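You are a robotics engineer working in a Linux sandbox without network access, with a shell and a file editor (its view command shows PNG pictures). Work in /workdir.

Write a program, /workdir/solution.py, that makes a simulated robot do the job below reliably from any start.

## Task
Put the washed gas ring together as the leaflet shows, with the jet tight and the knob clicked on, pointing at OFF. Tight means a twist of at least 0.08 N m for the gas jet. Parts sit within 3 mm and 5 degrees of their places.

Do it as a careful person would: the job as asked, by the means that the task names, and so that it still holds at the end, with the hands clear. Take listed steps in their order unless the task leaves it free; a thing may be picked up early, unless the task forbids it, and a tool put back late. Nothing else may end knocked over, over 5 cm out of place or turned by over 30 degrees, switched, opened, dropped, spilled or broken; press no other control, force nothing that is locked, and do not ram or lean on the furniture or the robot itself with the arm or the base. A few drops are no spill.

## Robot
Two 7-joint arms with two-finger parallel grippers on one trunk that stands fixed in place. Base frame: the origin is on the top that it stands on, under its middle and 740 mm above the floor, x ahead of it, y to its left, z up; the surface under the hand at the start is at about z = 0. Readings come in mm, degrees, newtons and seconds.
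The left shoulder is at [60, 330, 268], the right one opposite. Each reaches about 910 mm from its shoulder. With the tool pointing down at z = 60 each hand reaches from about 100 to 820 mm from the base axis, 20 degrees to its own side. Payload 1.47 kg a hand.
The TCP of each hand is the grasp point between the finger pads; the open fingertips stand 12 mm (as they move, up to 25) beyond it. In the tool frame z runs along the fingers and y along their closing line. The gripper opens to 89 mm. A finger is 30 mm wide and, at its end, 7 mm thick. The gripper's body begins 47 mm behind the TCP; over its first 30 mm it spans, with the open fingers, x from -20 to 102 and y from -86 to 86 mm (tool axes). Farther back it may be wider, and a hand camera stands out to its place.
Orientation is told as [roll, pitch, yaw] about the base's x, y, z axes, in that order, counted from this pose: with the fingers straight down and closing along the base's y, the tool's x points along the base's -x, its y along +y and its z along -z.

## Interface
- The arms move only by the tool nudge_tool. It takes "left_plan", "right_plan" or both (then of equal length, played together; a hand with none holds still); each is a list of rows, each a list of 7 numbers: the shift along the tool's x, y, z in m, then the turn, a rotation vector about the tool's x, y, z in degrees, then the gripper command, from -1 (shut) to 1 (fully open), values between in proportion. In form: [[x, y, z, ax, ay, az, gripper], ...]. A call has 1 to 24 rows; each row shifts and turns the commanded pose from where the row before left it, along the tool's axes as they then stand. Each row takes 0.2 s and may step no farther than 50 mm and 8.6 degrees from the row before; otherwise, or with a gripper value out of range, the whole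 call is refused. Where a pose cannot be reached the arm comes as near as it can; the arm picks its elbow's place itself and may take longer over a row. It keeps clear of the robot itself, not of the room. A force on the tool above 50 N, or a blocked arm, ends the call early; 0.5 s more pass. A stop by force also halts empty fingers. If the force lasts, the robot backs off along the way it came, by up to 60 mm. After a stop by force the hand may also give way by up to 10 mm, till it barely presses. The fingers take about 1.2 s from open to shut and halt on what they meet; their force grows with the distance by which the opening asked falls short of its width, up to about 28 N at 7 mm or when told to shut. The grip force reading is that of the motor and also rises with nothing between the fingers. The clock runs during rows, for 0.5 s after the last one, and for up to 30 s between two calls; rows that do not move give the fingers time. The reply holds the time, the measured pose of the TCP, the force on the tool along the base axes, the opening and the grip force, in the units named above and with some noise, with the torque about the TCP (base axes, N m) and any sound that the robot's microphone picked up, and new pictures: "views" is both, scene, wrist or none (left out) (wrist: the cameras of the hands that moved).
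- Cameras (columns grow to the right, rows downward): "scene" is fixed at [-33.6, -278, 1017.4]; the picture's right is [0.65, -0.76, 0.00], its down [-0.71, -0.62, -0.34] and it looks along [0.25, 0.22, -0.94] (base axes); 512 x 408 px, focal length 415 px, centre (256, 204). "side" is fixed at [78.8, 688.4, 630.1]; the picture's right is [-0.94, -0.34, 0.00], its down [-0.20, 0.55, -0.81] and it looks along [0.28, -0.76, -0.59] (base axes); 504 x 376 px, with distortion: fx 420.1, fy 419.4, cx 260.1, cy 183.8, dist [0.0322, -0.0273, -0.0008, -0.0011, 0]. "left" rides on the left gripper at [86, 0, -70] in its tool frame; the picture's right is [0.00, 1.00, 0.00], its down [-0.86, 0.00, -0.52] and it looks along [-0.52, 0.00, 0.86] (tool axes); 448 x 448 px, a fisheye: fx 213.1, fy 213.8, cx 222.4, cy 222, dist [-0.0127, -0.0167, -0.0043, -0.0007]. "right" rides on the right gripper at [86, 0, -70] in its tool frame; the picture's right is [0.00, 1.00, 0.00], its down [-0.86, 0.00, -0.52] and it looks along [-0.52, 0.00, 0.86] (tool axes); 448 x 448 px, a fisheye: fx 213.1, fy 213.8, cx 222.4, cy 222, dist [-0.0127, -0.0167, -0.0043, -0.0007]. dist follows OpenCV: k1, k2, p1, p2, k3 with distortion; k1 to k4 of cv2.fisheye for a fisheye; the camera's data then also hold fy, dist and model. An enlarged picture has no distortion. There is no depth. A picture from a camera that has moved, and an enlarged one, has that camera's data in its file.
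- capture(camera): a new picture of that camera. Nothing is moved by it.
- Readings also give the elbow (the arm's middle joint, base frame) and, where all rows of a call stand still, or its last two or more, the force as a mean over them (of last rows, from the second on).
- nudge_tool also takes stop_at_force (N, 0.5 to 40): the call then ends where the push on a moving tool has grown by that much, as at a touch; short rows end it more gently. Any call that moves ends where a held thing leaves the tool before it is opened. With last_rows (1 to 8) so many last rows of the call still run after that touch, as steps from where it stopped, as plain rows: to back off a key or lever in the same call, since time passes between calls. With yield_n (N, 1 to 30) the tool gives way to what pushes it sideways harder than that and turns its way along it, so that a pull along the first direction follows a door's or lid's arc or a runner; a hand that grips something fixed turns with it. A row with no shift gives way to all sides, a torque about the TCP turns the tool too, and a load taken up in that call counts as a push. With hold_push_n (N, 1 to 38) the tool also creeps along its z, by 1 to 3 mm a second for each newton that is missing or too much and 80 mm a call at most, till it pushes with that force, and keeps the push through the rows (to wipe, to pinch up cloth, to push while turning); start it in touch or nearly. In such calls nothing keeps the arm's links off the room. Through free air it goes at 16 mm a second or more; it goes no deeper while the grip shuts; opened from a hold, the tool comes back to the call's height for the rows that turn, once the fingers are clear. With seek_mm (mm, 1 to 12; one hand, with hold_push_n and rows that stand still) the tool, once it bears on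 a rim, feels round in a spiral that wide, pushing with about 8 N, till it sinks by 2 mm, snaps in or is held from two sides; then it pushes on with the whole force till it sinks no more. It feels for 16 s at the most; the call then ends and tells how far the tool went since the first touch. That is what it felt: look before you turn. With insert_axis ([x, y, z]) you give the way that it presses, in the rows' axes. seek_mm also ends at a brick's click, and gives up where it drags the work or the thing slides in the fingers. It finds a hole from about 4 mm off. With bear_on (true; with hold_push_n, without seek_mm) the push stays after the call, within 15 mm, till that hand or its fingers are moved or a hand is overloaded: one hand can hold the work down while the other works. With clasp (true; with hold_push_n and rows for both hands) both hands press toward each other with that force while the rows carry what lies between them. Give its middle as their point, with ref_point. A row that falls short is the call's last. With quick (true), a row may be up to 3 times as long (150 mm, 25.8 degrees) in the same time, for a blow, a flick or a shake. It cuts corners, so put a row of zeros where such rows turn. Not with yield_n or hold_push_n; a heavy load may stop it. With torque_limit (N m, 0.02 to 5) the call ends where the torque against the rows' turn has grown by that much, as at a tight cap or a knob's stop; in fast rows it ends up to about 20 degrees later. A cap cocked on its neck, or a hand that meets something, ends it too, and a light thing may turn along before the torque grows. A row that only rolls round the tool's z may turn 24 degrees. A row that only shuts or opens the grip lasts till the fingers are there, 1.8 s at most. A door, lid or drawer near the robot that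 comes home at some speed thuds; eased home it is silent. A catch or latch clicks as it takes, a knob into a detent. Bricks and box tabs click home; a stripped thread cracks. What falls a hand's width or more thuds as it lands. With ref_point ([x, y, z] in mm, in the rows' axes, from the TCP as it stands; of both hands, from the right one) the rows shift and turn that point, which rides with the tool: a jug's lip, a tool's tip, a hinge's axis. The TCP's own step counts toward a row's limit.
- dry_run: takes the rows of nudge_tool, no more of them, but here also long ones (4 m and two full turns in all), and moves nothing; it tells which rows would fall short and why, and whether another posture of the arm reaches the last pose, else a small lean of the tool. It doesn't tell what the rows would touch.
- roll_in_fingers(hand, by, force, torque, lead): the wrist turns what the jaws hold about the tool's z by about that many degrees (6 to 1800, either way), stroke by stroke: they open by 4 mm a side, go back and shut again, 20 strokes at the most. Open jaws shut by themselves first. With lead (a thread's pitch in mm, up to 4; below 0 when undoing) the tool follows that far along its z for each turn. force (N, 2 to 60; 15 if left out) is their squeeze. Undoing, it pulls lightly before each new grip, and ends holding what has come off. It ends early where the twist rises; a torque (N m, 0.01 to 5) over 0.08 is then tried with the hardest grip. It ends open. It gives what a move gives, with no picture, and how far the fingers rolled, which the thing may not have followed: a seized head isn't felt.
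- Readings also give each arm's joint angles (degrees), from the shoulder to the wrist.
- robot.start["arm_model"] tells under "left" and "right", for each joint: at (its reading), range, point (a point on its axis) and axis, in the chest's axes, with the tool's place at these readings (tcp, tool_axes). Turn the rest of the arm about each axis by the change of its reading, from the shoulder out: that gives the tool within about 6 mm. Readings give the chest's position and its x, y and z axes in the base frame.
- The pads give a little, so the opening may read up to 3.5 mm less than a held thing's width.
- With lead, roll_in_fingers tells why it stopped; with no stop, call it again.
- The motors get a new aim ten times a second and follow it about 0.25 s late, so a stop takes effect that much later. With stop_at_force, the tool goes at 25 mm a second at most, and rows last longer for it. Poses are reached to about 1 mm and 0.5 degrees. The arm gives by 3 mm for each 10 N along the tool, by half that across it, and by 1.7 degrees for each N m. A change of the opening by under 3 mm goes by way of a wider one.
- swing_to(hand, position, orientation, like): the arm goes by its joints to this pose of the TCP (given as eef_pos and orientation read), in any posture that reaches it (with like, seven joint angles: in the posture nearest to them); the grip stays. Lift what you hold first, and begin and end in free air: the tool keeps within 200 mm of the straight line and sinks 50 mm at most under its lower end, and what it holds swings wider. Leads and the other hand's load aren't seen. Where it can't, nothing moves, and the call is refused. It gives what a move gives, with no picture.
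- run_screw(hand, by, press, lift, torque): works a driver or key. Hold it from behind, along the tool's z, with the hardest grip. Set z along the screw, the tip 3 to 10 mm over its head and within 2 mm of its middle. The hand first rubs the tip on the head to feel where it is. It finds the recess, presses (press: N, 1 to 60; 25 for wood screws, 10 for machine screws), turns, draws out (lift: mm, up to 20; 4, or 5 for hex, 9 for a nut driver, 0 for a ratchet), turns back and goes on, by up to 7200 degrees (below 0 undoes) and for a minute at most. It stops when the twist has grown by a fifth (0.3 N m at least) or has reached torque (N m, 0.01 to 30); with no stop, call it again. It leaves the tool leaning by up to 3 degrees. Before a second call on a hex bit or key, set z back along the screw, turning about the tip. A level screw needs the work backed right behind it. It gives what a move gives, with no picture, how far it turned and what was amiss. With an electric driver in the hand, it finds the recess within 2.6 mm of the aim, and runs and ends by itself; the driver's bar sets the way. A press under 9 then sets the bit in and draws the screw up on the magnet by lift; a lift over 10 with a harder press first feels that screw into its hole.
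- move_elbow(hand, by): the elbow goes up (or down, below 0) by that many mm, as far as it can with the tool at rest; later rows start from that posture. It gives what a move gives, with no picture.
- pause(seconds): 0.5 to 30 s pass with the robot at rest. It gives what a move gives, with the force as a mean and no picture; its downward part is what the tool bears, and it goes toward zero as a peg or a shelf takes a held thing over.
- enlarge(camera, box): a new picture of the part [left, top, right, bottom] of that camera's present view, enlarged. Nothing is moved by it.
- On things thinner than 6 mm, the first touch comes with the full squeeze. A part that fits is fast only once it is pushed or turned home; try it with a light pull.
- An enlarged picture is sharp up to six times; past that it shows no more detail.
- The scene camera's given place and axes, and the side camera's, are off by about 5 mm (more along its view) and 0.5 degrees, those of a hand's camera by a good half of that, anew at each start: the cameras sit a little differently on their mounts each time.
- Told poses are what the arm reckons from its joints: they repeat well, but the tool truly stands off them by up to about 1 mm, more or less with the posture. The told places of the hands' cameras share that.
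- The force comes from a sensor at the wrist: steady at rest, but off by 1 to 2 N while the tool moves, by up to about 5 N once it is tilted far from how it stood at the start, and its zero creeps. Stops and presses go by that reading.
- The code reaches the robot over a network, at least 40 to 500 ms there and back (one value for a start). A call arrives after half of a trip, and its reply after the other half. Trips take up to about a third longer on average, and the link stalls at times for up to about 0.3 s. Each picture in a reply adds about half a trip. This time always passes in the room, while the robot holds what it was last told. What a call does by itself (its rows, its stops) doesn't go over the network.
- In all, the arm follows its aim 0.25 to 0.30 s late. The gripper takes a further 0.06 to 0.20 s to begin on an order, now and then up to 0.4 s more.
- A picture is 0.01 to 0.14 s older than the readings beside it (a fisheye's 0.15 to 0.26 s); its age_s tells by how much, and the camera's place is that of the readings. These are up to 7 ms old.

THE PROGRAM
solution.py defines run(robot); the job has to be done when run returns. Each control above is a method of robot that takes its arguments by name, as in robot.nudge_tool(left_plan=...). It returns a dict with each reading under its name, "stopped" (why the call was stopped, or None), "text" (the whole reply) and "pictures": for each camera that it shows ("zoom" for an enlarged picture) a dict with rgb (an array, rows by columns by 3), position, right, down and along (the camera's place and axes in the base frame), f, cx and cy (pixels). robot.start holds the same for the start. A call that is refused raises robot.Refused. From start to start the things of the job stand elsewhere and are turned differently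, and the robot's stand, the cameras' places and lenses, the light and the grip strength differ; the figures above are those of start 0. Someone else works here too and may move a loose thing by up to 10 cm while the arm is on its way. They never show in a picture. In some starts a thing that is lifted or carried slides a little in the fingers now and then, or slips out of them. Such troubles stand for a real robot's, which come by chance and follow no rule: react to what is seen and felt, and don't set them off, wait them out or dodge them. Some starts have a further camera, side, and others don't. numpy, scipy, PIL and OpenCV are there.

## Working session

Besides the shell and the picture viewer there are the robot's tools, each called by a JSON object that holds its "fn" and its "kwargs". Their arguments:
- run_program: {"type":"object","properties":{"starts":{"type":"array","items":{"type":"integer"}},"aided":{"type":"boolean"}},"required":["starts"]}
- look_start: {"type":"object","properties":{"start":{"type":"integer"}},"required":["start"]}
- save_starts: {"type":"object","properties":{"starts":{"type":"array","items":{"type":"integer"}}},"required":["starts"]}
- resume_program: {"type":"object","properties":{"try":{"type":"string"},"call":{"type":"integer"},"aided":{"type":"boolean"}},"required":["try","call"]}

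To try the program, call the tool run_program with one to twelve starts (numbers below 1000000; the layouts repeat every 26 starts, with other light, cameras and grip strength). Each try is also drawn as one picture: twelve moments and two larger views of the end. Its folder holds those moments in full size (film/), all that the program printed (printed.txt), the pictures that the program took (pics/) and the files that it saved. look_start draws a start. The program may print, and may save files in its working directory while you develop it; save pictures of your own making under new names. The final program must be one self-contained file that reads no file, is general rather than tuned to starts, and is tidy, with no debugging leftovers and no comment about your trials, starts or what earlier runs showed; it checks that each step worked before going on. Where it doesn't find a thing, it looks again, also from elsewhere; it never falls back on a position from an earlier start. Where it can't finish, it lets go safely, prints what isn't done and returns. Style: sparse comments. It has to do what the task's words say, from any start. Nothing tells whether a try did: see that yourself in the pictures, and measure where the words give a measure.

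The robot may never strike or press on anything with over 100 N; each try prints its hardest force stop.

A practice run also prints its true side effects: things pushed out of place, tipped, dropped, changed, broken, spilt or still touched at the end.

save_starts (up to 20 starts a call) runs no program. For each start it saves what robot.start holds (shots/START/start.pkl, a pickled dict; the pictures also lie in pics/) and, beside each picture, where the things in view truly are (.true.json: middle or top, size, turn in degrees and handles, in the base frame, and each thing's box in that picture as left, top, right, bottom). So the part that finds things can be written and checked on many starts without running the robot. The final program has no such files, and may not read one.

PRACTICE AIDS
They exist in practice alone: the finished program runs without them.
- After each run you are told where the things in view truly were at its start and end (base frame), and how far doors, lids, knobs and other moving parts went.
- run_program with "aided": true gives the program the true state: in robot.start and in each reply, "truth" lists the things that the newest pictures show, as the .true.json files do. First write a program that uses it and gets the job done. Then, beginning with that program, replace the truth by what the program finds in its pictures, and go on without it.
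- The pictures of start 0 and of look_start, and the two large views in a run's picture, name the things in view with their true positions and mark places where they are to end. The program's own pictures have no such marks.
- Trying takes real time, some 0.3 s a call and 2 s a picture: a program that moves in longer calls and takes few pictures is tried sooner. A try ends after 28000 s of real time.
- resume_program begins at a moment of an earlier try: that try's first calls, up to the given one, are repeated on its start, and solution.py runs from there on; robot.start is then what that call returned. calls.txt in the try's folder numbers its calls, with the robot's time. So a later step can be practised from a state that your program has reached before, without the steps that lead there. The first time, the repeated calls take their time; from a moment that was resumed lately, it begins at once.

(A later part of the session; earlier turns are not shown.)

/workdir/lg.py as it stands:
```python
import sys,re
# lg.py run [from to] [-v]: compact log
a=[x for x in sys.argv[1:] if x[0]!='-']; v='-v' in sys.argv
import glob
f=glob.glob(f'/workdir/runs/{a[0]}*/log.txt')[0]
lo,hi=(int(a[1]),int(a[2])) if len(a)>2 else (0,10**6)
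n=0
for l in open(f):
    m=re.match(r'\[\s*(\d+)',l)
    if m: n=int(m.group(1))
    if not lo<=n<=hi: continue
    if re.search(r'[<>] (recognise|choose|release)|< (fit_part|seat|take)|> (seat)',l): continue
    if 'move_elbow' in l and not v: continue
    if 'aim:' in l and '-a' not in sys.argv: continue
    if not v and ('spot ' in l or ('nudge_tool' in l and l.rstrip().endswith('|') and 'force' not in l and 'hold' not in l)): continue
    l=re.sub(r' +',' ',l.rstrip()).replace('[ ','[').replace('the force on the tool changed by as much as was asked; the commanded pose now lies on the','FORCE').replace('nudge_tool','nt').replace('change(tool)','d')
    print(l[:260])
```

{"fn": "run_program", "kwargs": {"starts": [58,62,57,64,73,52,61,66]}}

```text
start 58: the program ran to its end; ended at 785 s after 455 calls; force stops 0; side effects: none; picture: runs/025_start58/film.png
truly, at the start (base frame, mm): spill dish middle [422.0, -135.0, 10.0], turned -97.0 degrees; mixing tube middle [265.0, -220.0, 15.0], turned 151.0 degrees; burner head middle [457.0, -564.0, 12.0], turned -85.0 degrees; flame ring middle [243.0, -75.0, 6.0], turned -179.0 degrees; ring cover middle [311.0, -567.0, 7.0], turned -97.0 degrees; inner crown middle [187.0, -443.0, 8.0], turned -147.0 degrees; flame cap middle [87.0, -594.0, 8.0], turned 127.0 degrees; pot support middle [274.0, -689.0, 47.0], turned -87.0 degrees; pot support middle [320.0, -687.0, 47.0], turned -87.0 degrees; pot support middle [366.0, -685.0, 47.0], turned -87.0 degrees; pot support middle [412.0, -682.0, 47.0], turned -87.0 degrees; gas jet middle [164.0, -330.0, 10.0], turned -76.0 degrees; gas knob middle [158.0, -259.0, 13.0], turned 76.0 degrees; foil-wrapped potato middle [343.0, 54.0, 24.0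], turned 12.0 degrees; top nut middle [130.0, -837.0, 9.0], turned -90.0 degrees; foil-wrapped potato middle [233.0, 54.0, 24.0], turned -10.0 degrees
truly, at the end (base frame, mm): spill dish middle [413.0, -375.0, 68.0], turned -157.0 degrees; mixing tube middle [413.0, -375.0, 79.0], turned 151.0 degrees; burner head middle [413.0, -375.0, 86.0], turned -70.0 degrees; flame ring middle [413.0, -376.0, 93.0], turned 165.0 degrees; ring cover middle [413.0, -375.0, 101.0], turned -52.0 degrees; inner crown middle [412.0, -375.0, 100.0], turned -71.0 degrees; flame cap middle [412.0, -375.0, 110.0], turned -144.0 degrees; pot support middle [365.0, -423.0, 92.0], turned -135.0 degrees; pot support middle [364.0, -327.0, 92.0], turned 135.0 degrees; pot support middle [460.0, -422.0, 92.0], turned -45.0 degrees; pot support middle [460.0, -327.0, 92.0], turned 45.0 degrees; gas jet middle [412.0, -375.0, 74.0], turned -167.0 degrees; gas knob middle [300.0, -375.0, 73.0], turned -90.0 degrees; top nut middle [130.0, -837.0, 9.0], turned -90.0 degrees; white mill head middle [218.0, -823.0, 17.0], turned -90.0 degrees; blue roasting pan middle [380.0, 365.0, 26.0], turned -90.0 degrees
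The gas ring is together.

start 62: the program ran to its end; ended at 477 s after 328 calls; force stops 0; side effects: none; picture: runs/025_start62/film.png
truly, at the start (base frame, mm): spill dish middle [441.0, -132.0, 10.0], turned -88.0 degrees; mixing tube middle [109.0, -464.0, 15.0], turned -40.0 degrees; burner head middle [466.0, -553.0, 12.0], turned -93.0 degrees; flame ring middle [283.0, -69.0, 6.0], turned 111.0 degrees; ring cover middle [112.0, -572.0, 7.0], turned 174.0 degrees; inner crown middle [219.0, -380.0, 8.0], turned -75.0 degrees; flame cap middle [221.0, -559.0, 8.0], turned 172.0 degrees; pot support middle [275.0, -665.0, 47.0], turned -92.0 degrees; pot support middle [321.0, -666.0, 47.0], turned -92.0 degrees; pot support middle [367.0, -668.0, 47.0], turned -92.0 degrees; pot support middle [413.0, -669.0, 47.0], turned -92.0 degrees; gas jet middle [158.0, -320.0, 10.0], turned 103.0 degrees; gas knob middle [202.0, -211.0, 13.0], turned -110.0 degrees; top nut middle [130.0, -837.0, 9.0], turned -90.0 degrees; foil-wrapped potato middle [343.0, 54.0, 24.0], turned 12.0 degrees; white mill head middle [218.0, -823.0, 17.0], turned -90.0 degrees
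truly, at the end (base frame, mm): spill dish middle [413.0, -374.0, 68.0], turned -147.0 degrees; mixing tube middle [109.0, -464.0, 15.0], turned -40.0 degrees; burner head middle [466.0, -553.0, 12.0], turned -93.0 degrees; flame ring middle [283.0, -69.0, 6.0], turned 111.0 degrees; ring cover middle [112.0, -572.0, 7.0], turned 174.0 degrees; inner crown middle [218.0, -381.0, 8.0], turned -76.0 degrees; flame cap middle [221.0, -559.0, 8.0], turned 172.0 degrees; pot support middle [275.0, -665.0, 47.0], turned -92.0 degrees; pot support middle [321.0, -666.0, 47.0], turned -92.0 degrees; pot support middle [367.0, -668.0, 47.0], turned -92.0 degrees; pot support middle [413.0, -669.0, 47.0], turned -92.0 degrees; gas jet middle [251.0, -357.0, 9.0], turned -103.0 degrees; gas knob middle [202.0, -211.0, 13.0], turned -110.0 degrees; top nut middle [130.0, -837.0, 9.0], turned -90.0 degrees; white mill head middle [218.0, -823.0, 17.0], turned -90.0 degrees; salt grinding ring middle [113.0, -917.0, 8.0], turned -90.0 degrees
Stopped: cannot find the gas jet. Not fitted: gas jet, mixing tube, burner head, flame ring, ring cover, inner crown, flame cap, pot support, pot support, pot support, pot support, gas knob

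start 57: the program ran to its end; ended at 638 s after 363 calls; force stops 0; side effects: none; picture: runs/025_start57/film.png
truly, at the start (base frame, mm): spill dish middle [435.0, 213.0, 10.0], turned 87.0 degrees; mixing tube middle [244.0, -225.0, 15.0], turned -145.0 degrees; burner head middle [577.0, -330.0, 12.0], turned 76.0 degrees; flame ring middle [266.0, 229.0, 6.0], turned -155.0 degrees; ring cover middle [343.0, -205.0, 7.0], turned -84.0 degrees; inner crown middle [125.0, -133.0, 8.0], turned 59.0 degrees; flame cap middle [205.0, 85.0, 8.0], turned -28.0 degrees; pot support middle [180.0, -338.0, 47.0], turned -91.0 degrees; pot support middle [226.0, -339.0, 47.0], turned -91.0 degrees; pot support middle [272.0, -339.0, 47.0], turned -91.0 degrees; pot support middle [318.0, -340.0, 47.0], turned -91.0 degrees; gas jet middle [182.0, 21.0, 10.0], turned 65.0 degrees; gas knob middle [117.0, 145.0, 13.0], turned -19.0 degrees; gas ring body middle [402.0, -25.0, 38.0], turned -90.0 degrees; foil-wrapped potato middle [343.0, 404.0, 24.0], turned 12.0 degrees; foil-wrapped potato middle [233.0, 404.0, 24.0], turned -10.0 degrees
truly, at the end (base frame, mm): spill dish middle [412.0, -24.0, 68.0], turned 12.0 degrees; mixing tube middle [412.0, -25.0, 79.0], turned -131.0 degrees; burner head middle [413.0, -25.0, 86.0], turned 121.0 degrees; flame ring middle [412.0, -24.0, 93.0], turned 162.0 degrees; ring cover middle [412.0, -24.0, 101.0], turned -70.0 degrees; inner crown middle [412.0, -25.0, 100.0], turned 43.0 degrees; flame cap middle [412.0, -25.0, 110.0], turned -58.0 degrees; pot support middle [364.0, -73.0, 93.0], turned -135.0 degrees; pot support middle [364.0, 23.0, 92.0], turned 135.0 degrees; pot support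 middle [460.0, -73.0, 92.0], turned -45.0 degrees; pot support middle [460.0, 23.0, 92.0], turned 45.0 degrees; gas jet middle [412.0, -25.0, 74.0], turned 35.0 degrees; gas knob middle [300.0, -25.0, 73.0], turned -90.0 degrees; foil-wrapped potato middle [343.0, 490.0, 24.0], turned 6.0 degrees; mill spindle middle [188.0, -647.0, 88.0], turned -90.0 degrees; blue roasting pan middle [380.0, 715.0, 26.0], turned -90.0 degrees
The gas ring is together.

start 64: the program ran to its end; ended at 969 s after 473 calls; force stops 0; side effects: none; picture: runs/025_start64/film.png
truly, at the start (base frame, mm): spill dish middle [359.0, 269.0, 10.0], turned 102.0 degrees; mixing tube middle [156.0, -218.0, 15.0], turned -123.0 degrees; burner head middle [400.0, -206.0, 12.0], turned -83.0 degrees; flame ring middle [198.0, 211.0, 6.0], turned -100.0 degrees; ring cover middle [257.0, -203.0, 7.0], turned 174.0 degrees; inner crown middle [140.0, 46.0, 8.0], turned -71.0 degrees; flame cap middle [66.0, -179.0, 8.0], turned 94.0 degrees; pot support middle [172.0, -316.0, 47.0], turned -99.0 degrees; pot support middle [218.0, -323.0, 47.0], turned -99.0 degrees; pot support middle [263.0, -331.0, 47.0], turned -99.0 degrees; pot support middle [309.0, -338.0, 47.0], turned -99.0 degrees; gas jet middle [156.0, 112.0, 10.0], turned 41.0 degrees; gas knob middle [28.0, 120.0, 13.0], turned 136.0 degrees; gas ring body middle [352.0, -25.0, 38.0], turned -90.0 degrees; leaflet middle [584.0, -25.0, 133.0], turned -90.0 degrees; foil-wrapped potato middle [293.0, 404.0, 24.0], turned 12.0 degrees
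truly, at the end (base frame, mm): spill dish middle [363.0, -25.0, 68.0], turned 162.0 degrees; mixing tube middle [362.0, -24.0, 79.0], turned -103.0 degrees; burner head middle [362.0, -24.0, 86.0], turned -64.0 degrees; flame ring middle [363.0, -24.0, 93.0], turned -113.0 degrees; ring cover middle [41.0, -709.0, 7.0], turned -97.0 degrees; inner crown middle [362.0, -24.0, 100.0], turned -96.0 degrees; flame cap middle [362.0, -25.0, 110.0], turned 84.0 degrees; pot support middle [172.0, -316.0, 47.0], turned -99.0 degrees; pot support middle [218.0, -323.0, 47.0], turned -99.0 degrees; pot support middle [410.0, 23.0, 92.0], turned 45.0 degrees; pot support middle [351.0, -146.0, 8.0], turned -6.0 degrees; gas jet middle [362.0, -25.0, 74.0], turned 14.0 degrees; gas knob middle [28.0, 120.0, 13.0], turned 136.0 degrees; mill spindle middle [138.0, -647.0, 88.0], turned -90.0 degrees; foil-wrapped potato middle [293.0, 490.0, 24.0], turned 6.0 degrees; blue roasting pan middle [330.0, 715.0, 26.0], turned -90.0 degrees
Stopped: the pot support is not where it was. Not fitted: pot support, pot support, pot support, gas knob

start 73: the program ran to its end; ended at 688 s after 369 calls; force stops 0; side effects: none; picture: runs/025_start73/film.png
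truly, at the start (base frame, mm): spill dish middle [346.0, 211.0, 10.0], turned -81.0 degrees; mixing tube middle [85.0, 5.0, 15.0], turned 159.0 degrees; burner head middle [371.0, -214.0, 12.0], turned -89.0 degrees; flame ring middle [194.0, 176.0, 6.0], turned 176.0 degrees; ring cover middle [241.0, -212.0, 7.0], turned -86.0 degrees; inner crown middle [152.0, -15.0, 8.0], turned -169.0 degrees; flame cap middle [56.0, -217.0, 8.0], turned 27.0 degrees; pot support middle [211.0, -328.0, 47.0], turned -86.0 degrees; pot support middle [257.0, -325.0, 47.0], turned -86.0 degrees; pot support middle [302.0, -322.0, 47.0], turned -86.0 degrees; pot support middle [348.0, -319.0, 47.0], turned -86.0 degrees; gas jet middle [165.0, 53.0, 10.0], turned 24.0 degrees; gas knob middle [84.0, 98.0, 13.0], turned 21.0 degrees; gas ring body middle [352.0, -25.0, 38.0], turned -90.0 degrees; leaflet middle [584.0, -25.0, 133.0], turned -90.0 degrees; blue draining holder middle [280.0, -327.0, 16.0], turned -86.0 degrees
truly, at the end (base frame, mm): spill dish middle [362.0, -26.0, 68.0], turned -21.0 degrees; mixing tube middle [362.0, -25.0, 79.0], turned 161.0 degrees; burner head middle [362.0, -25.0, 86.0], turned -44.0 degrees; flame ring middle [363.0, -25.0, 93.0], turned 116.0 degrees; ring cover middle [362.0, -25.0, 101.0], turned -56.0 degrees; inner crown middle [362.0, -25.0, 100.0], turned 177.0 degrees; flame cap middle [362.0, -24.0, 110.0], turned -53.0 degrees; pot support middle [314.0, -73.0, 92.0], turned -135.0 degrees; pot support middle [314.0, 23.0, 92.0], turned 135.0 degrees; pot support middle [409.0, -73.0, 92.0], turned -45.0 degrees; pot support middle [410.0, 23.0, 92.0], turned 45.0 degrees; gas jet middle [362.0, -25.0, 74.0], turned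 -6.0 degrees; gas knob middle [250.0, -25.0, 73.0], turned -89.0 degrees; mill spindle middle [138.0, -647.0, 88.0], turned -90.0 degrees; foil-wrapped potato middle [293.0, 490.0, 24.0], turned 6.0 degrees; blue roasting pan middle [330.0, 715.0, 26.0], turned -90.0 degrees
The gas ring is together.

start 52: the program ran to its end; ended at 682 s after 395 calls; force stops 0; side effects: none; picture: runs/025_start52/film.png
truly, at the start (base frame, mm): spill dish middle [453.0, 150.0, 10.0], turned -88.0 degrees; mixing tube middle [257.0, 91.0, 15.0], turned -151.0 degrees; burner head middle [466.0, -260.0, 12.0], turned -86.0 degrees; flame ring middle [268.0, 232.0, 6.0], turned -88.0 degrees; ring cover middle [316.0, -265.0, 7.0], turned -90.0 degrees; inner crown middle [229.0, -367.0, 8.0], turned 0.0 degrees; flame cap middle [123.0, -212.0, 8.0], turned 114.0 degrees; pot support middle [296.0, -390.0, 47.0], turned -85.0 degrees; pot support middle [341.0, -385.0, 47.0], turned -85.0 degrees; pot support middle [387.0, -381.0, 47.0], turned -85.0 degrees; pot support middle [433.0, -377.0, 47.0], turned -85.0 degrees; gas jet middle [215.0, 7.0, 10.0], turned -77.0 degrees; gas knob middle [103.0, 8.0, 13.0], turned 134.0 degrees; blue draining holder middle [365.0, -387.0, 16.0], turned -85.0 degrees; mill collar middle [313.0, -517.0, 10.0], turned -90.0 degrees; gas ring body middle [402.0, -75.0, 38.0], turned -90.0 degrees
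truly, at the end (base frame, mm): spill dish middle [413.0, -75.0, 68.0], turned 165.0 degrees; mixing tube middle [413.0, -75.0, 79.0], turned 179.0 degrees; burner head middle [412.0, -74.0, 86.0], turned -56.0 degrees; flame ring middle [413.0, -75.0, 93.0], turned -132.0 degrees; ring cover middle [413.0, -74.0, 101.0], turned -60.0 degrees; inner crown middle [412.0, -75.0, 100.0], turned 91.0 degrees; flame cap middle [412.0, -75.0, 110.0], turned 99.0 degrees; pot support middle [364.0, -123.0, 92.0], turned -135.0 degrees; pot support middle [364.0, -27.0, 92.0], turned 135.0 degrees; pot support middle [460.0, -123.0, 92.0], turned -45.0 degrees; pot support middle [459.0, -27.0, 92.0], turned 45.0 degrees; gas jet middle [412.0, -75.0, 74.0], turned -107.0 degrees; gas knob middle [300.0, -75.0, 73.0], turned -90.0 degrees; blue roasting pan middle [380.0, 665.0, 26.0], turned -90.0 degrees; mill spindle middle [188.0, -697.0, 88.0], turned -90.0 degrees; foil-wrapped potato middle [343.0, 440.0, 24.0], turned 6.0 degrees
The gas ring is together.

start 61: the program ran to its end; ended at 681 s after 380 calls; force stops 0; side effects: none; picture: runs/025_start61/film.png
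truly, at the start (base frame, mm): spill dish middle [379.0, 67.0, 10.0], turned -71.0 degrees; mixing tube middle [108.0, -435.0, 15.0], turned 18.0 degrees; burner head middle [468.0, -361.0, 12.0], turned -87.0 degrees; flame ring middle [186.0, 105.0, 6.0], turned -84.0 degrees; ring cover middle [235.0, -362.0, 7.0], turned -84.0 degrees; inner crown middle [353.0, -343.0, 8.0], turned -27.0 degrees; flame cap middle [162.0, -224.0, 8.0], turned 114.0 degrees; pot support middle [380.0, -485.0, 47.0], turned -93.0 degrees; pot support middle [425.0, -488.0, 47.0], turned -93.0 degrees; pot support middle [471.0, -490.0, 47.0], turned -93.0 degrees; pot support middle [517.0, -493.0, 47.0], turned -93.0 degrees; gas jet middle [182.0, -76.0, 10.0], turned -4.0 degrees; gas knob middle [185.0, -12.0, 13.0], turned 67.0 degrees; blue draining holder middle [448.0, -493.0, 16.0], turned -93.0 degrees; gas ring body middle [402.0, -175.0, 38.0], turned -90.0 degrees; foil-wrapped potato middle [343.0, 254.0, 24.0], turned 12.0 degrees
truly, at the end (base frame, mm): spill dish middle [413.0, -175.0, 68.0], turned -54.0 degrees; mixing tube middle [413.0, -174.0, 79.0], turned 93.0 degrees; burner head middle [412.0, -175.0, 86.0], turned -58.0 degrees; flame ring middle [413.0, -175.0, 93.0], turned -144.0 degrees; ring cover middle [413.0, -175.0, 101.0], turned -54.0 degrees; inner crown middle [412.0, -175.0, 100.0], turned 3.0 degrees; flame cap middle [412.0, -174.0, 110.0], turned 100.0 degrees; pot support middle [364.0, -223.0, 92.0], turned -135.0 degrees; pot support middle [364.0, -127.0, 92.0], turned 135.0 degrees; pot support middle [460.0, -223.0, 92.0], turned -45.0 degrees; pot support middle [460.0, -127.0, 92.0], turned 45.0 degrees; gas jet middle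 [412.0, -175.0, 74.0], turned -34.0 degrees; gas knob middle [300.0, -175.0, 73.0], turned -90.0 degrees; blue roasting pan middle [380.0, 565.0, 26.0], turned -90.0 degrees; salt grinding ring middle [113.0, -717.0, 8.0], turned -90.0 degrees; mill spindle middle [188.0, -797.0, 88.0], turned -90.0 degrees
The gas ring is together.

start 66: the program ran to its end; ended at 975 s after 458 calls; force stops 0; side effects: none; picture: runs/025_start66/film.png
truly, at the start (base frame, mm): spill dish middle [391.0, 232.0, 10.0], turned -94.0 degrees; mixing tube middle [160.0, -68.0, 15.0], turned -53.0 degrees; burner head middle [381.0, -208.0, 12.0], turned -85.0 degrees; flame ring middle [215.0, 163.0, 6.0], turned 156.0 degrees; ring cover middle [227.0, -209.0, 7.0], turned -101.0 degrees; inner crown middle [97.0, -22.0, 8.0], turned 98.0 degrees; flame cap middle [47.0, -226.0, 8.0], turned 120.0 degrees; pot support middle [201.0, -337.0, 47.0], turned -87.0 degrees; pot support middle [247.0, -335.0, 47.0], turned -87.0 degrees; pot support middle [293.0, -332.0, 47.0], turned -87.0 degrees; pot support middle [339.0, -330.0, 47.0], turned -87.0 degrees; gas jet middle [53.0, 93.0, 10.0], turned -125.0 degrees; gas knob middle [133.0, 46.0, 13.0], turned 68.0 degrees; blue draining holder middle [270.0, -337.0, 16.0], turned -87.0 degrees; gas ring body middle [352.0, -25.0, 38.0], turned -90.0 degrees; leaflet middle [584.0, -25.0, 133.0], turned -90.0 degrees
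truly, at the end (base frame, mm): spill dish middle [363.0, -24.0, 68.0], turned -19.0 degrees; mixing tube middle [362.0, -24.0, 79.0], turned -68.0 degrees; burner head middle [362.0, -25.0, 86.0], turned -55.0 degrees; flame ring middle [363.0, -25.0, 93.0], turned 110.0 degrees; ring cover middle [362.0, -25.0, 101.0], turned -86.0 degrees; inner crown middle [362.0, -25.0, 100.0], turned 68.0 degrees; flame cap middle [362.0, -25.0, 110.0], turned 73.0 degrees; pot support middle [314.0, -73.0, 93.0], turned -135.0 degrees; pot support middle [314.0, 23.0, 92.0], turned 135.0 degrees; pot support middle [410.0, -73.0, 92.0], turned -45.0 degrees; pot support middle [410.0, 23.0, 92.0], turned 45.0 degrees; gas jet middle [362.0, -25.0, 74.0], turned 175.0 degrees; gas knob middle [250.0, -25.0, 73.0], turned -90.0 degrees; mill spindle middle [138.0, -647.0, 88.0], turned -90.0 degrees; foil-wrapped potato middle [293.0, 490.0, 24.0], turned 6.0 degrees; blue roasting pan middle [330.0, 715.0, 26.0], turned -90.0 degrees
The gas ring is together.
```

```bash
cd /workdir; for s in 58 57 73 52 61 66; do echo == $s; python3 lg.py 025_start$s | grep -E "TROUBLE|seek|left|bring_out .*\]$" | cut -c1-170 | head -12; done; echo; python3 lg.py 025_start62 60 120 | cut -c1-230 | head -50
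```

```text
== 58
[50 104.8] > bring_out gas jet[164.63 -327.28 0. 0. 0. 0. ]
[81 152.0] dry_run left left hand would fall short: row 3, 4, 5, 6 (row 3: the arm would meet the other arm; short by 67.0 mm and 20.0 degrees; no clear posture reaches t
[82 152.0] dry_run left left hand would fall short: row 3, 4, 5, 6 (row 3: the arm would meet the other arm; short by 66.0 mm and 16.0 degrees; no clear posture reaches t
[83 152.0] dry_run left left hand would fall short: row 3, 4, 5, 6 (row 3: the arm would meet the other arm; short by 68.0 mm and 25.0 degrees; no clear posture reaches t
[84 152.0] dry_run left left hand would fall short: row 3, 4, 5, 6 (row 3: the arm would meet the other arm; short by 63.0 mm and 10.0 degrees; no clear posture reaches t
[85 152.0] dry_run left left hand would fall short: row 4, 5, 6, 7 (row 4: the arm would meet the other arm; short by 65.0 mm and 28.0 degrees; no clear posture reaches t
[86 152.0] dry_run left left hand would fall short: row 3, 4, 5, 6 (row 3: the arm would meet the other arm; short by 77.0 mm and 22.0 degrees; no clear posture reaches t
[87 152.0] dry_run left left hand would fall short: row 3, 4, 5, 6 (row 3: the arm would meet the other arm; short by 78.0 mm and 28.0 degrees; no clear posture reaches t
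[87 152.0] ! TROUBLE in bring_out cannot reach the gas jet
[97 174.6] > bring_out gas jet[163.5 -330.84 -0. -0. 0. 0. ]
[245 462.6] > bring_out inner crown[187.34 -440.51 -0. -0. 0. 0. ]
[407 707.6] > bring_out gas knob[159.91 -255.06 0. 0. -0. 166.06]
== 57
[240 448.8] nt r 8 {'hold_push_n': 12, 'insert_axis': [-0.01510888197440269, 0.002808631485255161, 0.9998819096646675], 'seek_mm': 3} [471.4 34.7 131.7] [0. 1.4 -134.3] F
[264 495.8] nt r 8 {'hold_push_n': 12, 'insert_axis': [-0.010999813210908007, 0.0035428632114947404, 0.9999332238852668], 'seek_mm': 3} [470.7 -83.6 132.4] [0. 0.2 134.8]
[289 530.9] nt r 8 {'hold_push_n': 12, 'insert_axis': [-0.03523697903625971, 0.0011412779080669368, 0.9993783331617321], 'seek_mm': 3} [355.4 32.5 132.2] [-0.3 2.3 -45.1]
[293 538.3] > bring_out pot support[179.24 -361.78 11.5 -0.78 0.79 89.18]
== 73
[189 405.8] > bring_out flame cap[54.74 -217.89 0. -0. -0. -0. ]
[215 444.0] ! TROUBLE in take the flame cap is not where it was
[291 551.6] nt r 8 {'hold_push_n': 12, 'insert_axis': [-0.016488325540486775, 0.00516367354655511, 0.9998507246566245], 'seek_mm': 3} [418.9 -86.8 131.8] [-3.2 0.2 135. ]
== 52
[177 362.5] > bring_out inner crown[231.74 -363.29 -0. 0. -0. 0. ]
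[228 426.7] > bring_out flame cap[127.57 -210.73 -0. 0. -0. 0. ]
[295 517.5] nt r 8 {'hold_push_n': 12, 'insert_axis': [-0.01503568267903835, 0.004278430367874413, 0.9998778041740664], 'seek_mm': 3} [469.6 -17.2 131.7] [-0.4 2.7 -133.9
== 61
[80 239.9] > bring_out mixing tube[109.12 -434.35 0. 0. -0. 0. ]
[213 416.2] > bring_out flame cap[163.35 -223.31 0. 0. 0. -0. ]
[279 502.8] nt r 8 {'hold_push_n': 12, 'insert_axis': [-0.01494162228843643, -0.0033947261002871187, 0.9998826049882547], 'seek_mm': 3} [470.5 -115.7 131.8] [0. 2.6 -133.
[303 550.8] nt r 8 {'hold_push_n': 12, 'insert_axis': [-0.011965255133179104, -0.002643544750263556, 0.9999249193518251], 'seek_mm': 3} [468. -233.5 132.3] [-2. 2.9 134.9
== 66
[136 376.9] nt r 13 [338.4 93.7 148.2] [0.4 -0.4 -26.6] F [4.6 -3.1 -0.2] T [0.34 0.43 0.01] w 0.0 E 543 | heard: thud stopped in row 9 (right hand): the held thing left 
[136 381.4] ! TROUBLE in insert the right arm did not arrive (stopped in row 9 (right hand): the held thing left the tool; the commanded pose is now the measured one)
[136 381.4] ! TROUBLE in seat the right arm did not arrive (stopped in row 9 (right hand): the held thing left the tool; the commanded pose is now the measured one)
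[209 499.1] > bring_out flame cap[48.28 -222.59 0. -0. 0. -0. ]
[228 520.3] ! TROUBLE in take the flame cap is not where it was
[228 520.3] ! TROUBLE in bring_out the flame cap is not where it was
[235 532.9] > bring_out flame cap[127.78 -219.39 -0. 0. -0. 0. ]
[261 577.2] ! TROUBLE in take the flame cap is not where it was
[314 664.5] nt r 8 {'hold_push_n': 12, 'insert_axis': [-0.01613052610846708, -0.005646600709626052, 0.9998539503486945], 'seek_mm': 3} [419.8 35.1 131.7] [0.7 2.1 -134.7]
[362 768.6] nt r 8 {'hold_push_n': 12, 'insert_axis': [-0.011824846821835504, -0.00655349010025833, 0.9999086082063424], 'seek_mm': 3} [301.9 33.1 131.6] [1. 1.4 -45.5] F
[366 795.2] > bring_out pot support[202.14 -361.62 11.5 -0.81 0.77 93.33]
[387 827.1] nt r 8 {'hold_push_n': 12, 'insert_axis': [0.2566981383530671, -0.00376710122890335, 0.9664842858083126], 'seek_mm': 3} [349.7 -329. 85. ] [-0.1 -14.3 -174.1]

[62 113.5] FIT inspect_load gas jet score 0.76 n 94 d [-0.81 -0.09 0.46 -0.08 -0.6 0.02] in body [-254.16 57.28 35.57 -0.16 0.59 -0.13]
[62 113.5] > set_down gas jet[157.43 -318.48 35.57 -0.16 0.59 0. ]
[64 113.5] nt r 17 [361.8 -240.6 135.4] [0.2 -14.9 156.7] F [-0.6 1.2 0.7] T [-0.12 -0.08 0.04] w 0.0 E 393 | heard: thud stopped in row 11 (right hand): the held thing left the tool; the commanded pose is now the measured one
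[64 117.4] ! TROUBLE in set_down the right arm did not arrive (stopped in row 11 (right hand): the held thing left the tool; the commanded pose is now the measured one)
[64 117.4] ! TROUBLE in bring_out the right arm did not arrive (stopped in row 11 (right hand): the held thing left the tool; the commanded pose is now the measured one)
[64 117.4] > back_off gas jet[351.45 -236.03 104.23 -0.32 0.46 -30.52]
[66 120.1] < back_off gas jet[351.45 -236.03 104.23 -0.32 0.46 -30.52] = None
[66 120.1] > search ['gas jet']
[66 120.1] > hand_views [351.45 -236.03]
[70 125.1] < hand_views = .
[79 131.6] > hand_views [111.73 -265.17]
[84 142.8] < hand_views = .
[84 142.8] > hand_views [111.73 -485.17]
[88 148.9] < hand_views = .
[88 148.9] < search = None
[89 150.4] > take gas jet[252.91 -359.84 0. -0. -0. -0. ] . .
[89 150.4] > bring_out gas jet[252.91 -359.84 0. -0. -0. -0. ]
[90 151.5] > take gas jet[252.91 -359.84 0. -0. -0. -0. ] . .
[93 157.6] > calibrate
[106 189.1] < calibrate = None
[106 189.1] > take gas jet[252.91 -359.84 0. -0. -0. -0. ] . .
[106 189.1] ! TROUBLE in bring_out cannot reach the gas jet
[106 189.1] > back_off gas jet[252.91 -359.84 0. -0. -0. -0. ]
[108 191.9] < back_off gas jet[252.91 -359.84 0. -0. -0. -0. ] = None
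[108 191.9] > search ['gas jet']
[108 191.9] > hand_views [252.91 -359.84]
[115 207.0] < hand_views = .
```

```bash
cd /workdir && python3 lg.py 025_start64 | grep -E "TROUBLE|fit_part|heard|is_seated .* = " | cut -c1-200 | head -70
```

```text
[29 64.2] > fit_part spill dish
[52 126.2] < is_seated spill dish[363.26 -24.1 58. 0. -0. 59.83] = True
[52 126.2] > fit_part gas jet
[76 264.8] < is_seated gas jet[361.97 -23.68 64. 0. 0. 5.99] = True
[76 264.8] > fit_part mixing tube
[119 333.8] < is_seated mixing tube[362.17 -23.61 64. 0. 0. 15.28] = True
[119 333.8] > fit_part burner head
[142 368.8] < is_seated burner head[361.94 -23.14 74. 0. 0. 15.44] = True
[142 368.8] > fit_part flame ring
[146 375.1] ! TROUBLE in take the flame ring is not where it was
[174 414.7] < is_seated flame ring[361.57 -23.11 87. 0. 0. -14.25] = True
[174 414.7] > fit_part ring cover
[196 446.1] < is_seated ring cover[361.01 -23.06 94.5 0. 0. -14.15] = True
[196 446.1] > fit_part inner crown
[220 495.2] < is_seated inner crown[361.88 -23.47 92. -0. 0. -29.83] = True
[220 495.2] > fit_part flame cap
[225 503.4] ! TROUBLE in take the flame cap is not where it was
[225 503.4] ! TROUBLE in bring_out the flame cap is not where it was
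[248 530.6] nt r 24 [283.3 -208.2 298.9] [0.6 -20.8 175.4] F [0.7 -0.2 0.1] T [0.05 0.1 0. ] w 66.5 E 479 | heard: thud, thud
[287 600.2] < is_seated flame cap[362.1 -23.49 102.01 0. 0. -14.64] = True
[287 600.2] > fit_part pot support
[305 627.3] nt r 24 [425.1 -48.7 205.4] [-0.1 1.1 -160.1] F [-2.5 3.3 0.5] T [-0.28 -0.23 0.02] w 0.0 E 562 | heard: thud stopped in row 20 (right hand): the held thing left the tool; the commanded po
[305 632.9] ! TROUBLE in insert the right arm did not arrive (stopped in row 20 (right hand): the held thing left the tool; the commanded pose is now the measured one)
[305 632.9] ! TROUBLE in seat the right arm did not arrive (stopped in row 20 (right hand): the held thing left the tool; the commanded pose is now the measured one)
[327 674.4] ! TROUBLE in take the pot support is not where it was
[327 674.4] ! TROUBLE in bring_out the pot support is not where it was
[350 728.5] ! TROUBLE in bring_out cannot reach the pot support
[394 818.5] < is_seated pot support[426.43 41.57 57.5 1.18 0.49 -134.86] = True
[394 818.5] > fit_part pot support
[399 828.1] ! TROUBLE in take the pot support is not where it was
[409 846.9] ! TROUBLE in take the pot support is not where it was
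[419 865.2] ! TROUBLE in take the pot support is not where it was
[429 884.1] ! TROUBLE in take the pot support is not where it was
[439 902.3] ! TROUBLE in take the pot support is not where it was
[449 921.2] ! TROUBLE in take the pot support is not where it was
[459 939.7] ! TROUBLE in take the pot support is not where it was
[469 958.6] ! TROUBLE in take the pot support is not where it was
[471 962.0] ! TROUBLE in fit_part the pot support is not where it was
```

```bash
cd /workdir && python3 lg.py 025_start64 220 260 -v | grep -v "spot " | cut -c1-250 | head -50; ls runs/025_start64 | head -100 | tr '\n' ' '; ls runs/025_start64/film
```

```text
[220 495.2] FIT is_seated inner crown score 0.57 n 228 d [0.42 1.34 -1.07 -0.09 0.07 -0. ] in body [0.95 1.03 93.08 0.11 -0.01 -30.11]
[220 495.2] < is_seated inner crown[361.88 -23.47 92. -0. 0. -29.83] = True
[220 495.2] > fit_part flame cap
[221 495.2] move_elbow r 0 {'hand': 'right', 'by': 300} [363.4 -24.1 160.6] [0. 0.9 -59.2] F [0.3 -0.2 -1.6] T [0.02 0.05 0. ] w 57.1 E 562 | right hand out of reach, approached as far as the arm can: row 1
[221 497.0] > take flame cap[70.38 -176.15 -0. 0. 0. 0. ] . .
[221 497.0] > bring_out flame cap[70.38 -176.15 -0. 0. 0. 0. ]
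[222 497.0] move_elbow r 0 {'hand': 'right', 'by': 300} [363.5 -24.1 160.6] [0. 0.9 -59.2] F [0.3 -0.2 -1.7] T [0.02 0.05 0. ] w 57.1 E 562 | right hand out of reach, approached as far as the arm can: row 1
[222 498.2] > take flame cap[70.38 -176.15 -0. 0. 0. 0. ] . .
[224 498.2] nt r 14 [70.7 -166.8 83.5] [-0.3 -15. -93.5] F [0.4 0. -1.6] T [0.03 0.06 -0.02] w 66.5 E 510 |
[225 503.4] FIT sight flame cap score 0.29 n 88 d [-1.43 -3.75 0.4 0. -0. 0. ] in body [-296.09 -152.47 -0.02 -0. -0. -0.28]
[225 503.4] FIT sight flame cap score 0.29 n 88 d [0.34 -0.63 -0.09 0. -0. 0. ] in body [-296.19 -152.5 -0.02 -0. -0. -0.28]
[225 503.4] ! TROUBLE in take the flame cap is not where it was
[225 503.4] ! TROUBLE in bring_out the flame cap is not where it was
[225 503.4] > back_off flame cap[70.38 -176.15 -0. 0. 0. 0. ]
[226 503.4] nt r 1 [70.7 -166.9 83.6] [-0.3 -14.9 -93.5] F [0.3 0. -1.5] T [0.02 0.06 -0.01] w 73.7 E 510 |
[227 505.5] nt r 3 [70.9 -166.7 113.4] [-0.3 -14.8 -93.5] F [0.5 -0.1 -1.5] T [0.02 0.08 -0.02] w 73.7 E 493 |
[227 506.9] < back_off flame cap[70.38 -176.15 -0. 0. 0. 0. ] = None
[227 506.9] > search ['flame cap']
[227 506.9] > hand_views [70.38 -176.15]
[228 506.9] move_elbow r 0 {'hand': 'right', 'by': 300} [70.9 -166.7 113.3] [-0.3 -14.9 -93.5] F [0.4 0. -1.7] T [0.01 0.06 -0.02] w 73.7 E 509 | right hand out of reach, approached as far as the arm can: row 1
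[230 508.4] nt r 16 [140.1 -135.9 250.3] [-0.1 -0.2 -150. ] F [0.2 -0.1 -1.7] T [0.02 0.03 0. ] w 90.0 E 455 |
[231 512.7] < hand_views = .
[232 512.7] move_elbow r 0 {'hand': 'right', 'by': 300} [139.7 -135.9 250. ] [0. -0.2 -149.9] F [0.4 0.1 -1.5] T [-0.02 0.05 0. ] w 90.0 E 471 | right hand out of reach, approached as far as the arm can: row 1
[233 514.8] nt r 24 [255.9 -607.8 335.1] [-0.1 0.1 83.8] F [0.2 -0.2 -1.6] T [0.01 0.04 0. ] w 90.0 E 446 |
[234 520.5] nt r 10 [25.3 -718.6 340. ] [-0.1 0. 41.9] F [0.3 0. -1.5] T [0. 0.05 0. ] w 90.0 E 383 |
[241 523.4] < search = None
[242 523.4] move_elbow r 0 {'hand': 'right', 'by': 300} [25. -718.6 340. ] [-0.1 0. 41.9] F [0.1 0. -1.6] T [-0.02 0.02 0. ] w 90.0 E 425 | right hand out of reach, approached as far as the arm can: row 1
[242 529.4] > take flame cap[70.41 -176.15 -0. 0. 0. 0. ] . .
[242 529.4] > bring_out flame cap[70.41 -176.15 -0. 0. 0. 0. ]
[243 529.4] move_elbow r 0 {'hand': 'right', 'by': 300} [25.1 -718.6 340.1] [-0.1 0. 41.9] F [0.2 0.1 -1.7] T [-0.02 0.03 0. ] w 90.0 E 425 | right hand out of reach, approached as far as the arm can: row 1
[243 530.6] > take flame cap[70.41 -176.15 -0. 0. 0. 0. ] . .
[244 530.6] dry_run right right hand would fall short: row 13 (row 13: the arm would meet the robot's body; short by 33.0 mm and 0.0 degrees; another posture of the arm reaches the last pose)
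[245 530.6] dry_run right right hand would fall short: row 13 (row 13: the arm would meet the robot's body; short by 18.0 mm and 0.0 degrees; another posture of the arm reaches the last pose)
[246 530.6] dry_run right right hand would fall short: row 13 (row 13: the arm would meet the robot's body; short by 37.0 mm and 0.0 degrees; another posture of the arm reaches the last pose)
[248 530.6] nt r 24 [283.3 -208.2 298.9] [0.6 -20.8 175.4] F [0.7 -0.2 0.1] T [0.05 0.1 0. ] w 66.5 E 479 | heard: thud, thud
[249 539.0] nt r 17 [72.7 -174.2 83.6] [0.2 -30.1 -124. ] F [0.1 -0.2 0.3] T [0.06 0.02 -0.02] w 66.5 E 524 |
[250 543.2] FIT sight flame cap score 0.76 n 89 d [-2.16 -2.42 1.24 -0. 0. -0. ] in body [-295.62 -151.95 -0.02 -0. -0. -0.28]
[250 543.2] FIT sight flame cap score 0.76 n 89 d [0.23 -0.28 -0.13 -0. 0. -0. ] in body [-295.64 -151.96 -0.02 -0. -0. -0.28]
[252 543.2] nt r 3 [68.6 -174.7 43.1] [0.3 -30.1 -124. ] F [0.4 0.1 0.1] T [0.02 0.06 -0.02] w 66.5 E 542 |
[253 545.7] FIT sight flame cap score 0.73 n 89 d [-0.13 -0.17 0.07 -0. 0. -0. ] in body [-295.84 -151.98 -0.02 -0. -0. -0.28]
[254 545.7] nt r 2 [68.4 -174.6 43.1] [0.2 -30. -124. ] F [0.5 0. 0.1] T [0.03 0.08 -0.04] w 66.5 E 542 |
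[255 547.6] nt r 6 {'stop_at_force': 8} [68.9 -173.9 28.6] [0.2 -30.1 -124. ] F [0.3 0.1 -0.1] T [0.02 0.06 -0.02] w 66.5 E 547 |
[256 549.7] nt r 1 [68.9 -174. 28.8] [0.2 -30.1 -123.9] F [0.4 -0.1 0.4] T [0.03 0.05 -0.02] w 54.0 E 547 |
[257 551.9] nt r 4 [69. -174. 58.2] [0.2 -30. -123.9] F [0.3 0.1 -1.3] T [0.01 0.06 -0.03] w 54.0 E 535 |
[258 553.6] FIT inspect_load flame cap score 0.81 n 89 d [-0.08 0.13 0.36 -0.01 -0.55 0.01] in body [-295.75 -152.21 29.1 -0.38 0.24 -0.28]
[258 553.6] > set_down flame cap[66.88 -177.13 29.12 -0.38 0.24 0. ]
[260 553.6] nt r 15 [198.5 151.5 68.4] [0.3 -29.6 -119.9] F [0.3 0.1 -1.1] T [0.01 0.06 -0.02] w 54.0 E 417 |
calls.txt f034_sight_dish.jpg f034_sight_dish.pkl f037_sight_dish.jpg f037_sight_dish.pkl f042_inspect_load_dish.jpg f042_inspect_load_dish.pkl f045_sight_body.jpg f045_sight_body.pkl f046_inspect_load_dish.jpg f046_inspect_load_dish.pkl f052_is_seated_dish.jpg f052_is_seated_dish.pkl f056_sight_jet.jpg f056_sight_jet.pkl f059_sight_jet.jpg f059_sight_jet.pkl f064_inspect_load_jet.jpg f064_inspect_load_jet.pkl f067_sight_body.jpg f067_sight_body.pkl f068_inspect_load_jet.jpg f068_inspect_load_jet.pkl f076_is_seated_jet.jpg f076_is_seated_jet.pkl f081_sight_tube.jpg f081_sight_tube.pkl f084_sight_tube.jpg f084_sight_tube.pkl f089_inspect_load_tube.jpg f089_inspect_load_tube.pkl f092_inspect_load_tube.jpg f092_inspect_load_tube.pkl f100_sight_tube.jpg f100_sight_tube.pkl f103_sight_tube.jpg f103_sight_tube.pkl f108_inspect_load_tube.jpg f108_inspect_load_tube.pkl f111_sight_body.jpg f111_sight_body.pkl f112_inspect_load_tube.jpg f112_inspect_load_tube.pkl f119_is_seated_tube.jpg f119_is_seated_tube.pkl f123_sight_head.jpg f123_sight_head.pkl f126_sight_head.jpg f126_sight_head.pkl f131_inspect_load_head.jpg f131_inspect_load_head.pkl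 f134_sight_body.jpg f134_sight_body.pkl f135_inspect_load_head.jpg f135_inspect_load_head.pkl f142_is_seated_head.jpg f142_is_seated_head.pkl f146_sight_ring.jpg f146_sight_ring.pkl f156_sight_ring.jpg f156_sight_ring.pkl f159_sight_ring.jpg f159_sight_ring.pkl f164_inspect_load_ring.jpg f164_inspect_load_ring.pkl f167_sight_body.jpg f167_sight_body.pkl f168_inspect_load_ring.jpg f168_inspect_load_ring.pkl f174_is_seated_ring.jpg f174_is_seated_ring.pkl f178_sight_cover.jpg f178_sight_cover.pkl f181_sight_cover.jpg f181_sight_cover.pkl f186_inspect_load_cover.jpg f186_inspect_load_cover.pkl f189_sight_body.jpg f189_sight_body.pkl f190_inspect_load_cover.jpg f190_inspect_load_cover.pkl f196_is_seated_cover.jpg f196_is_seated_cover.pkl f200_sight_crown.jpg f200_sight_crown.pkl f203_sight_crown.jpg f203_sight_crown.pkl f208_inspect_load_crown.jpg f208_inspect_load_crown.pkl f211_sight_body.jpg f211_sight_body.pkl f212_inspect_load_crown.jpg f212_inspect_load_crown.pkl f216_inspect_load_crown.jpg f216_inspect_load_crown.pkl f220_is_seated_crown.jpg f220_is_seated_crown.pkl f225_sight_cap.jpg f225_sight_cap.pkl f250_sight_cap.jpg 00_0s.png
01_20s.png
02_54s.png
03_106s.png
04_142s.png
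05_276s.png
06_342s.png
07_425s.png
08_523s.png
09_652s.png
10_810s.png
11_969s.png
```

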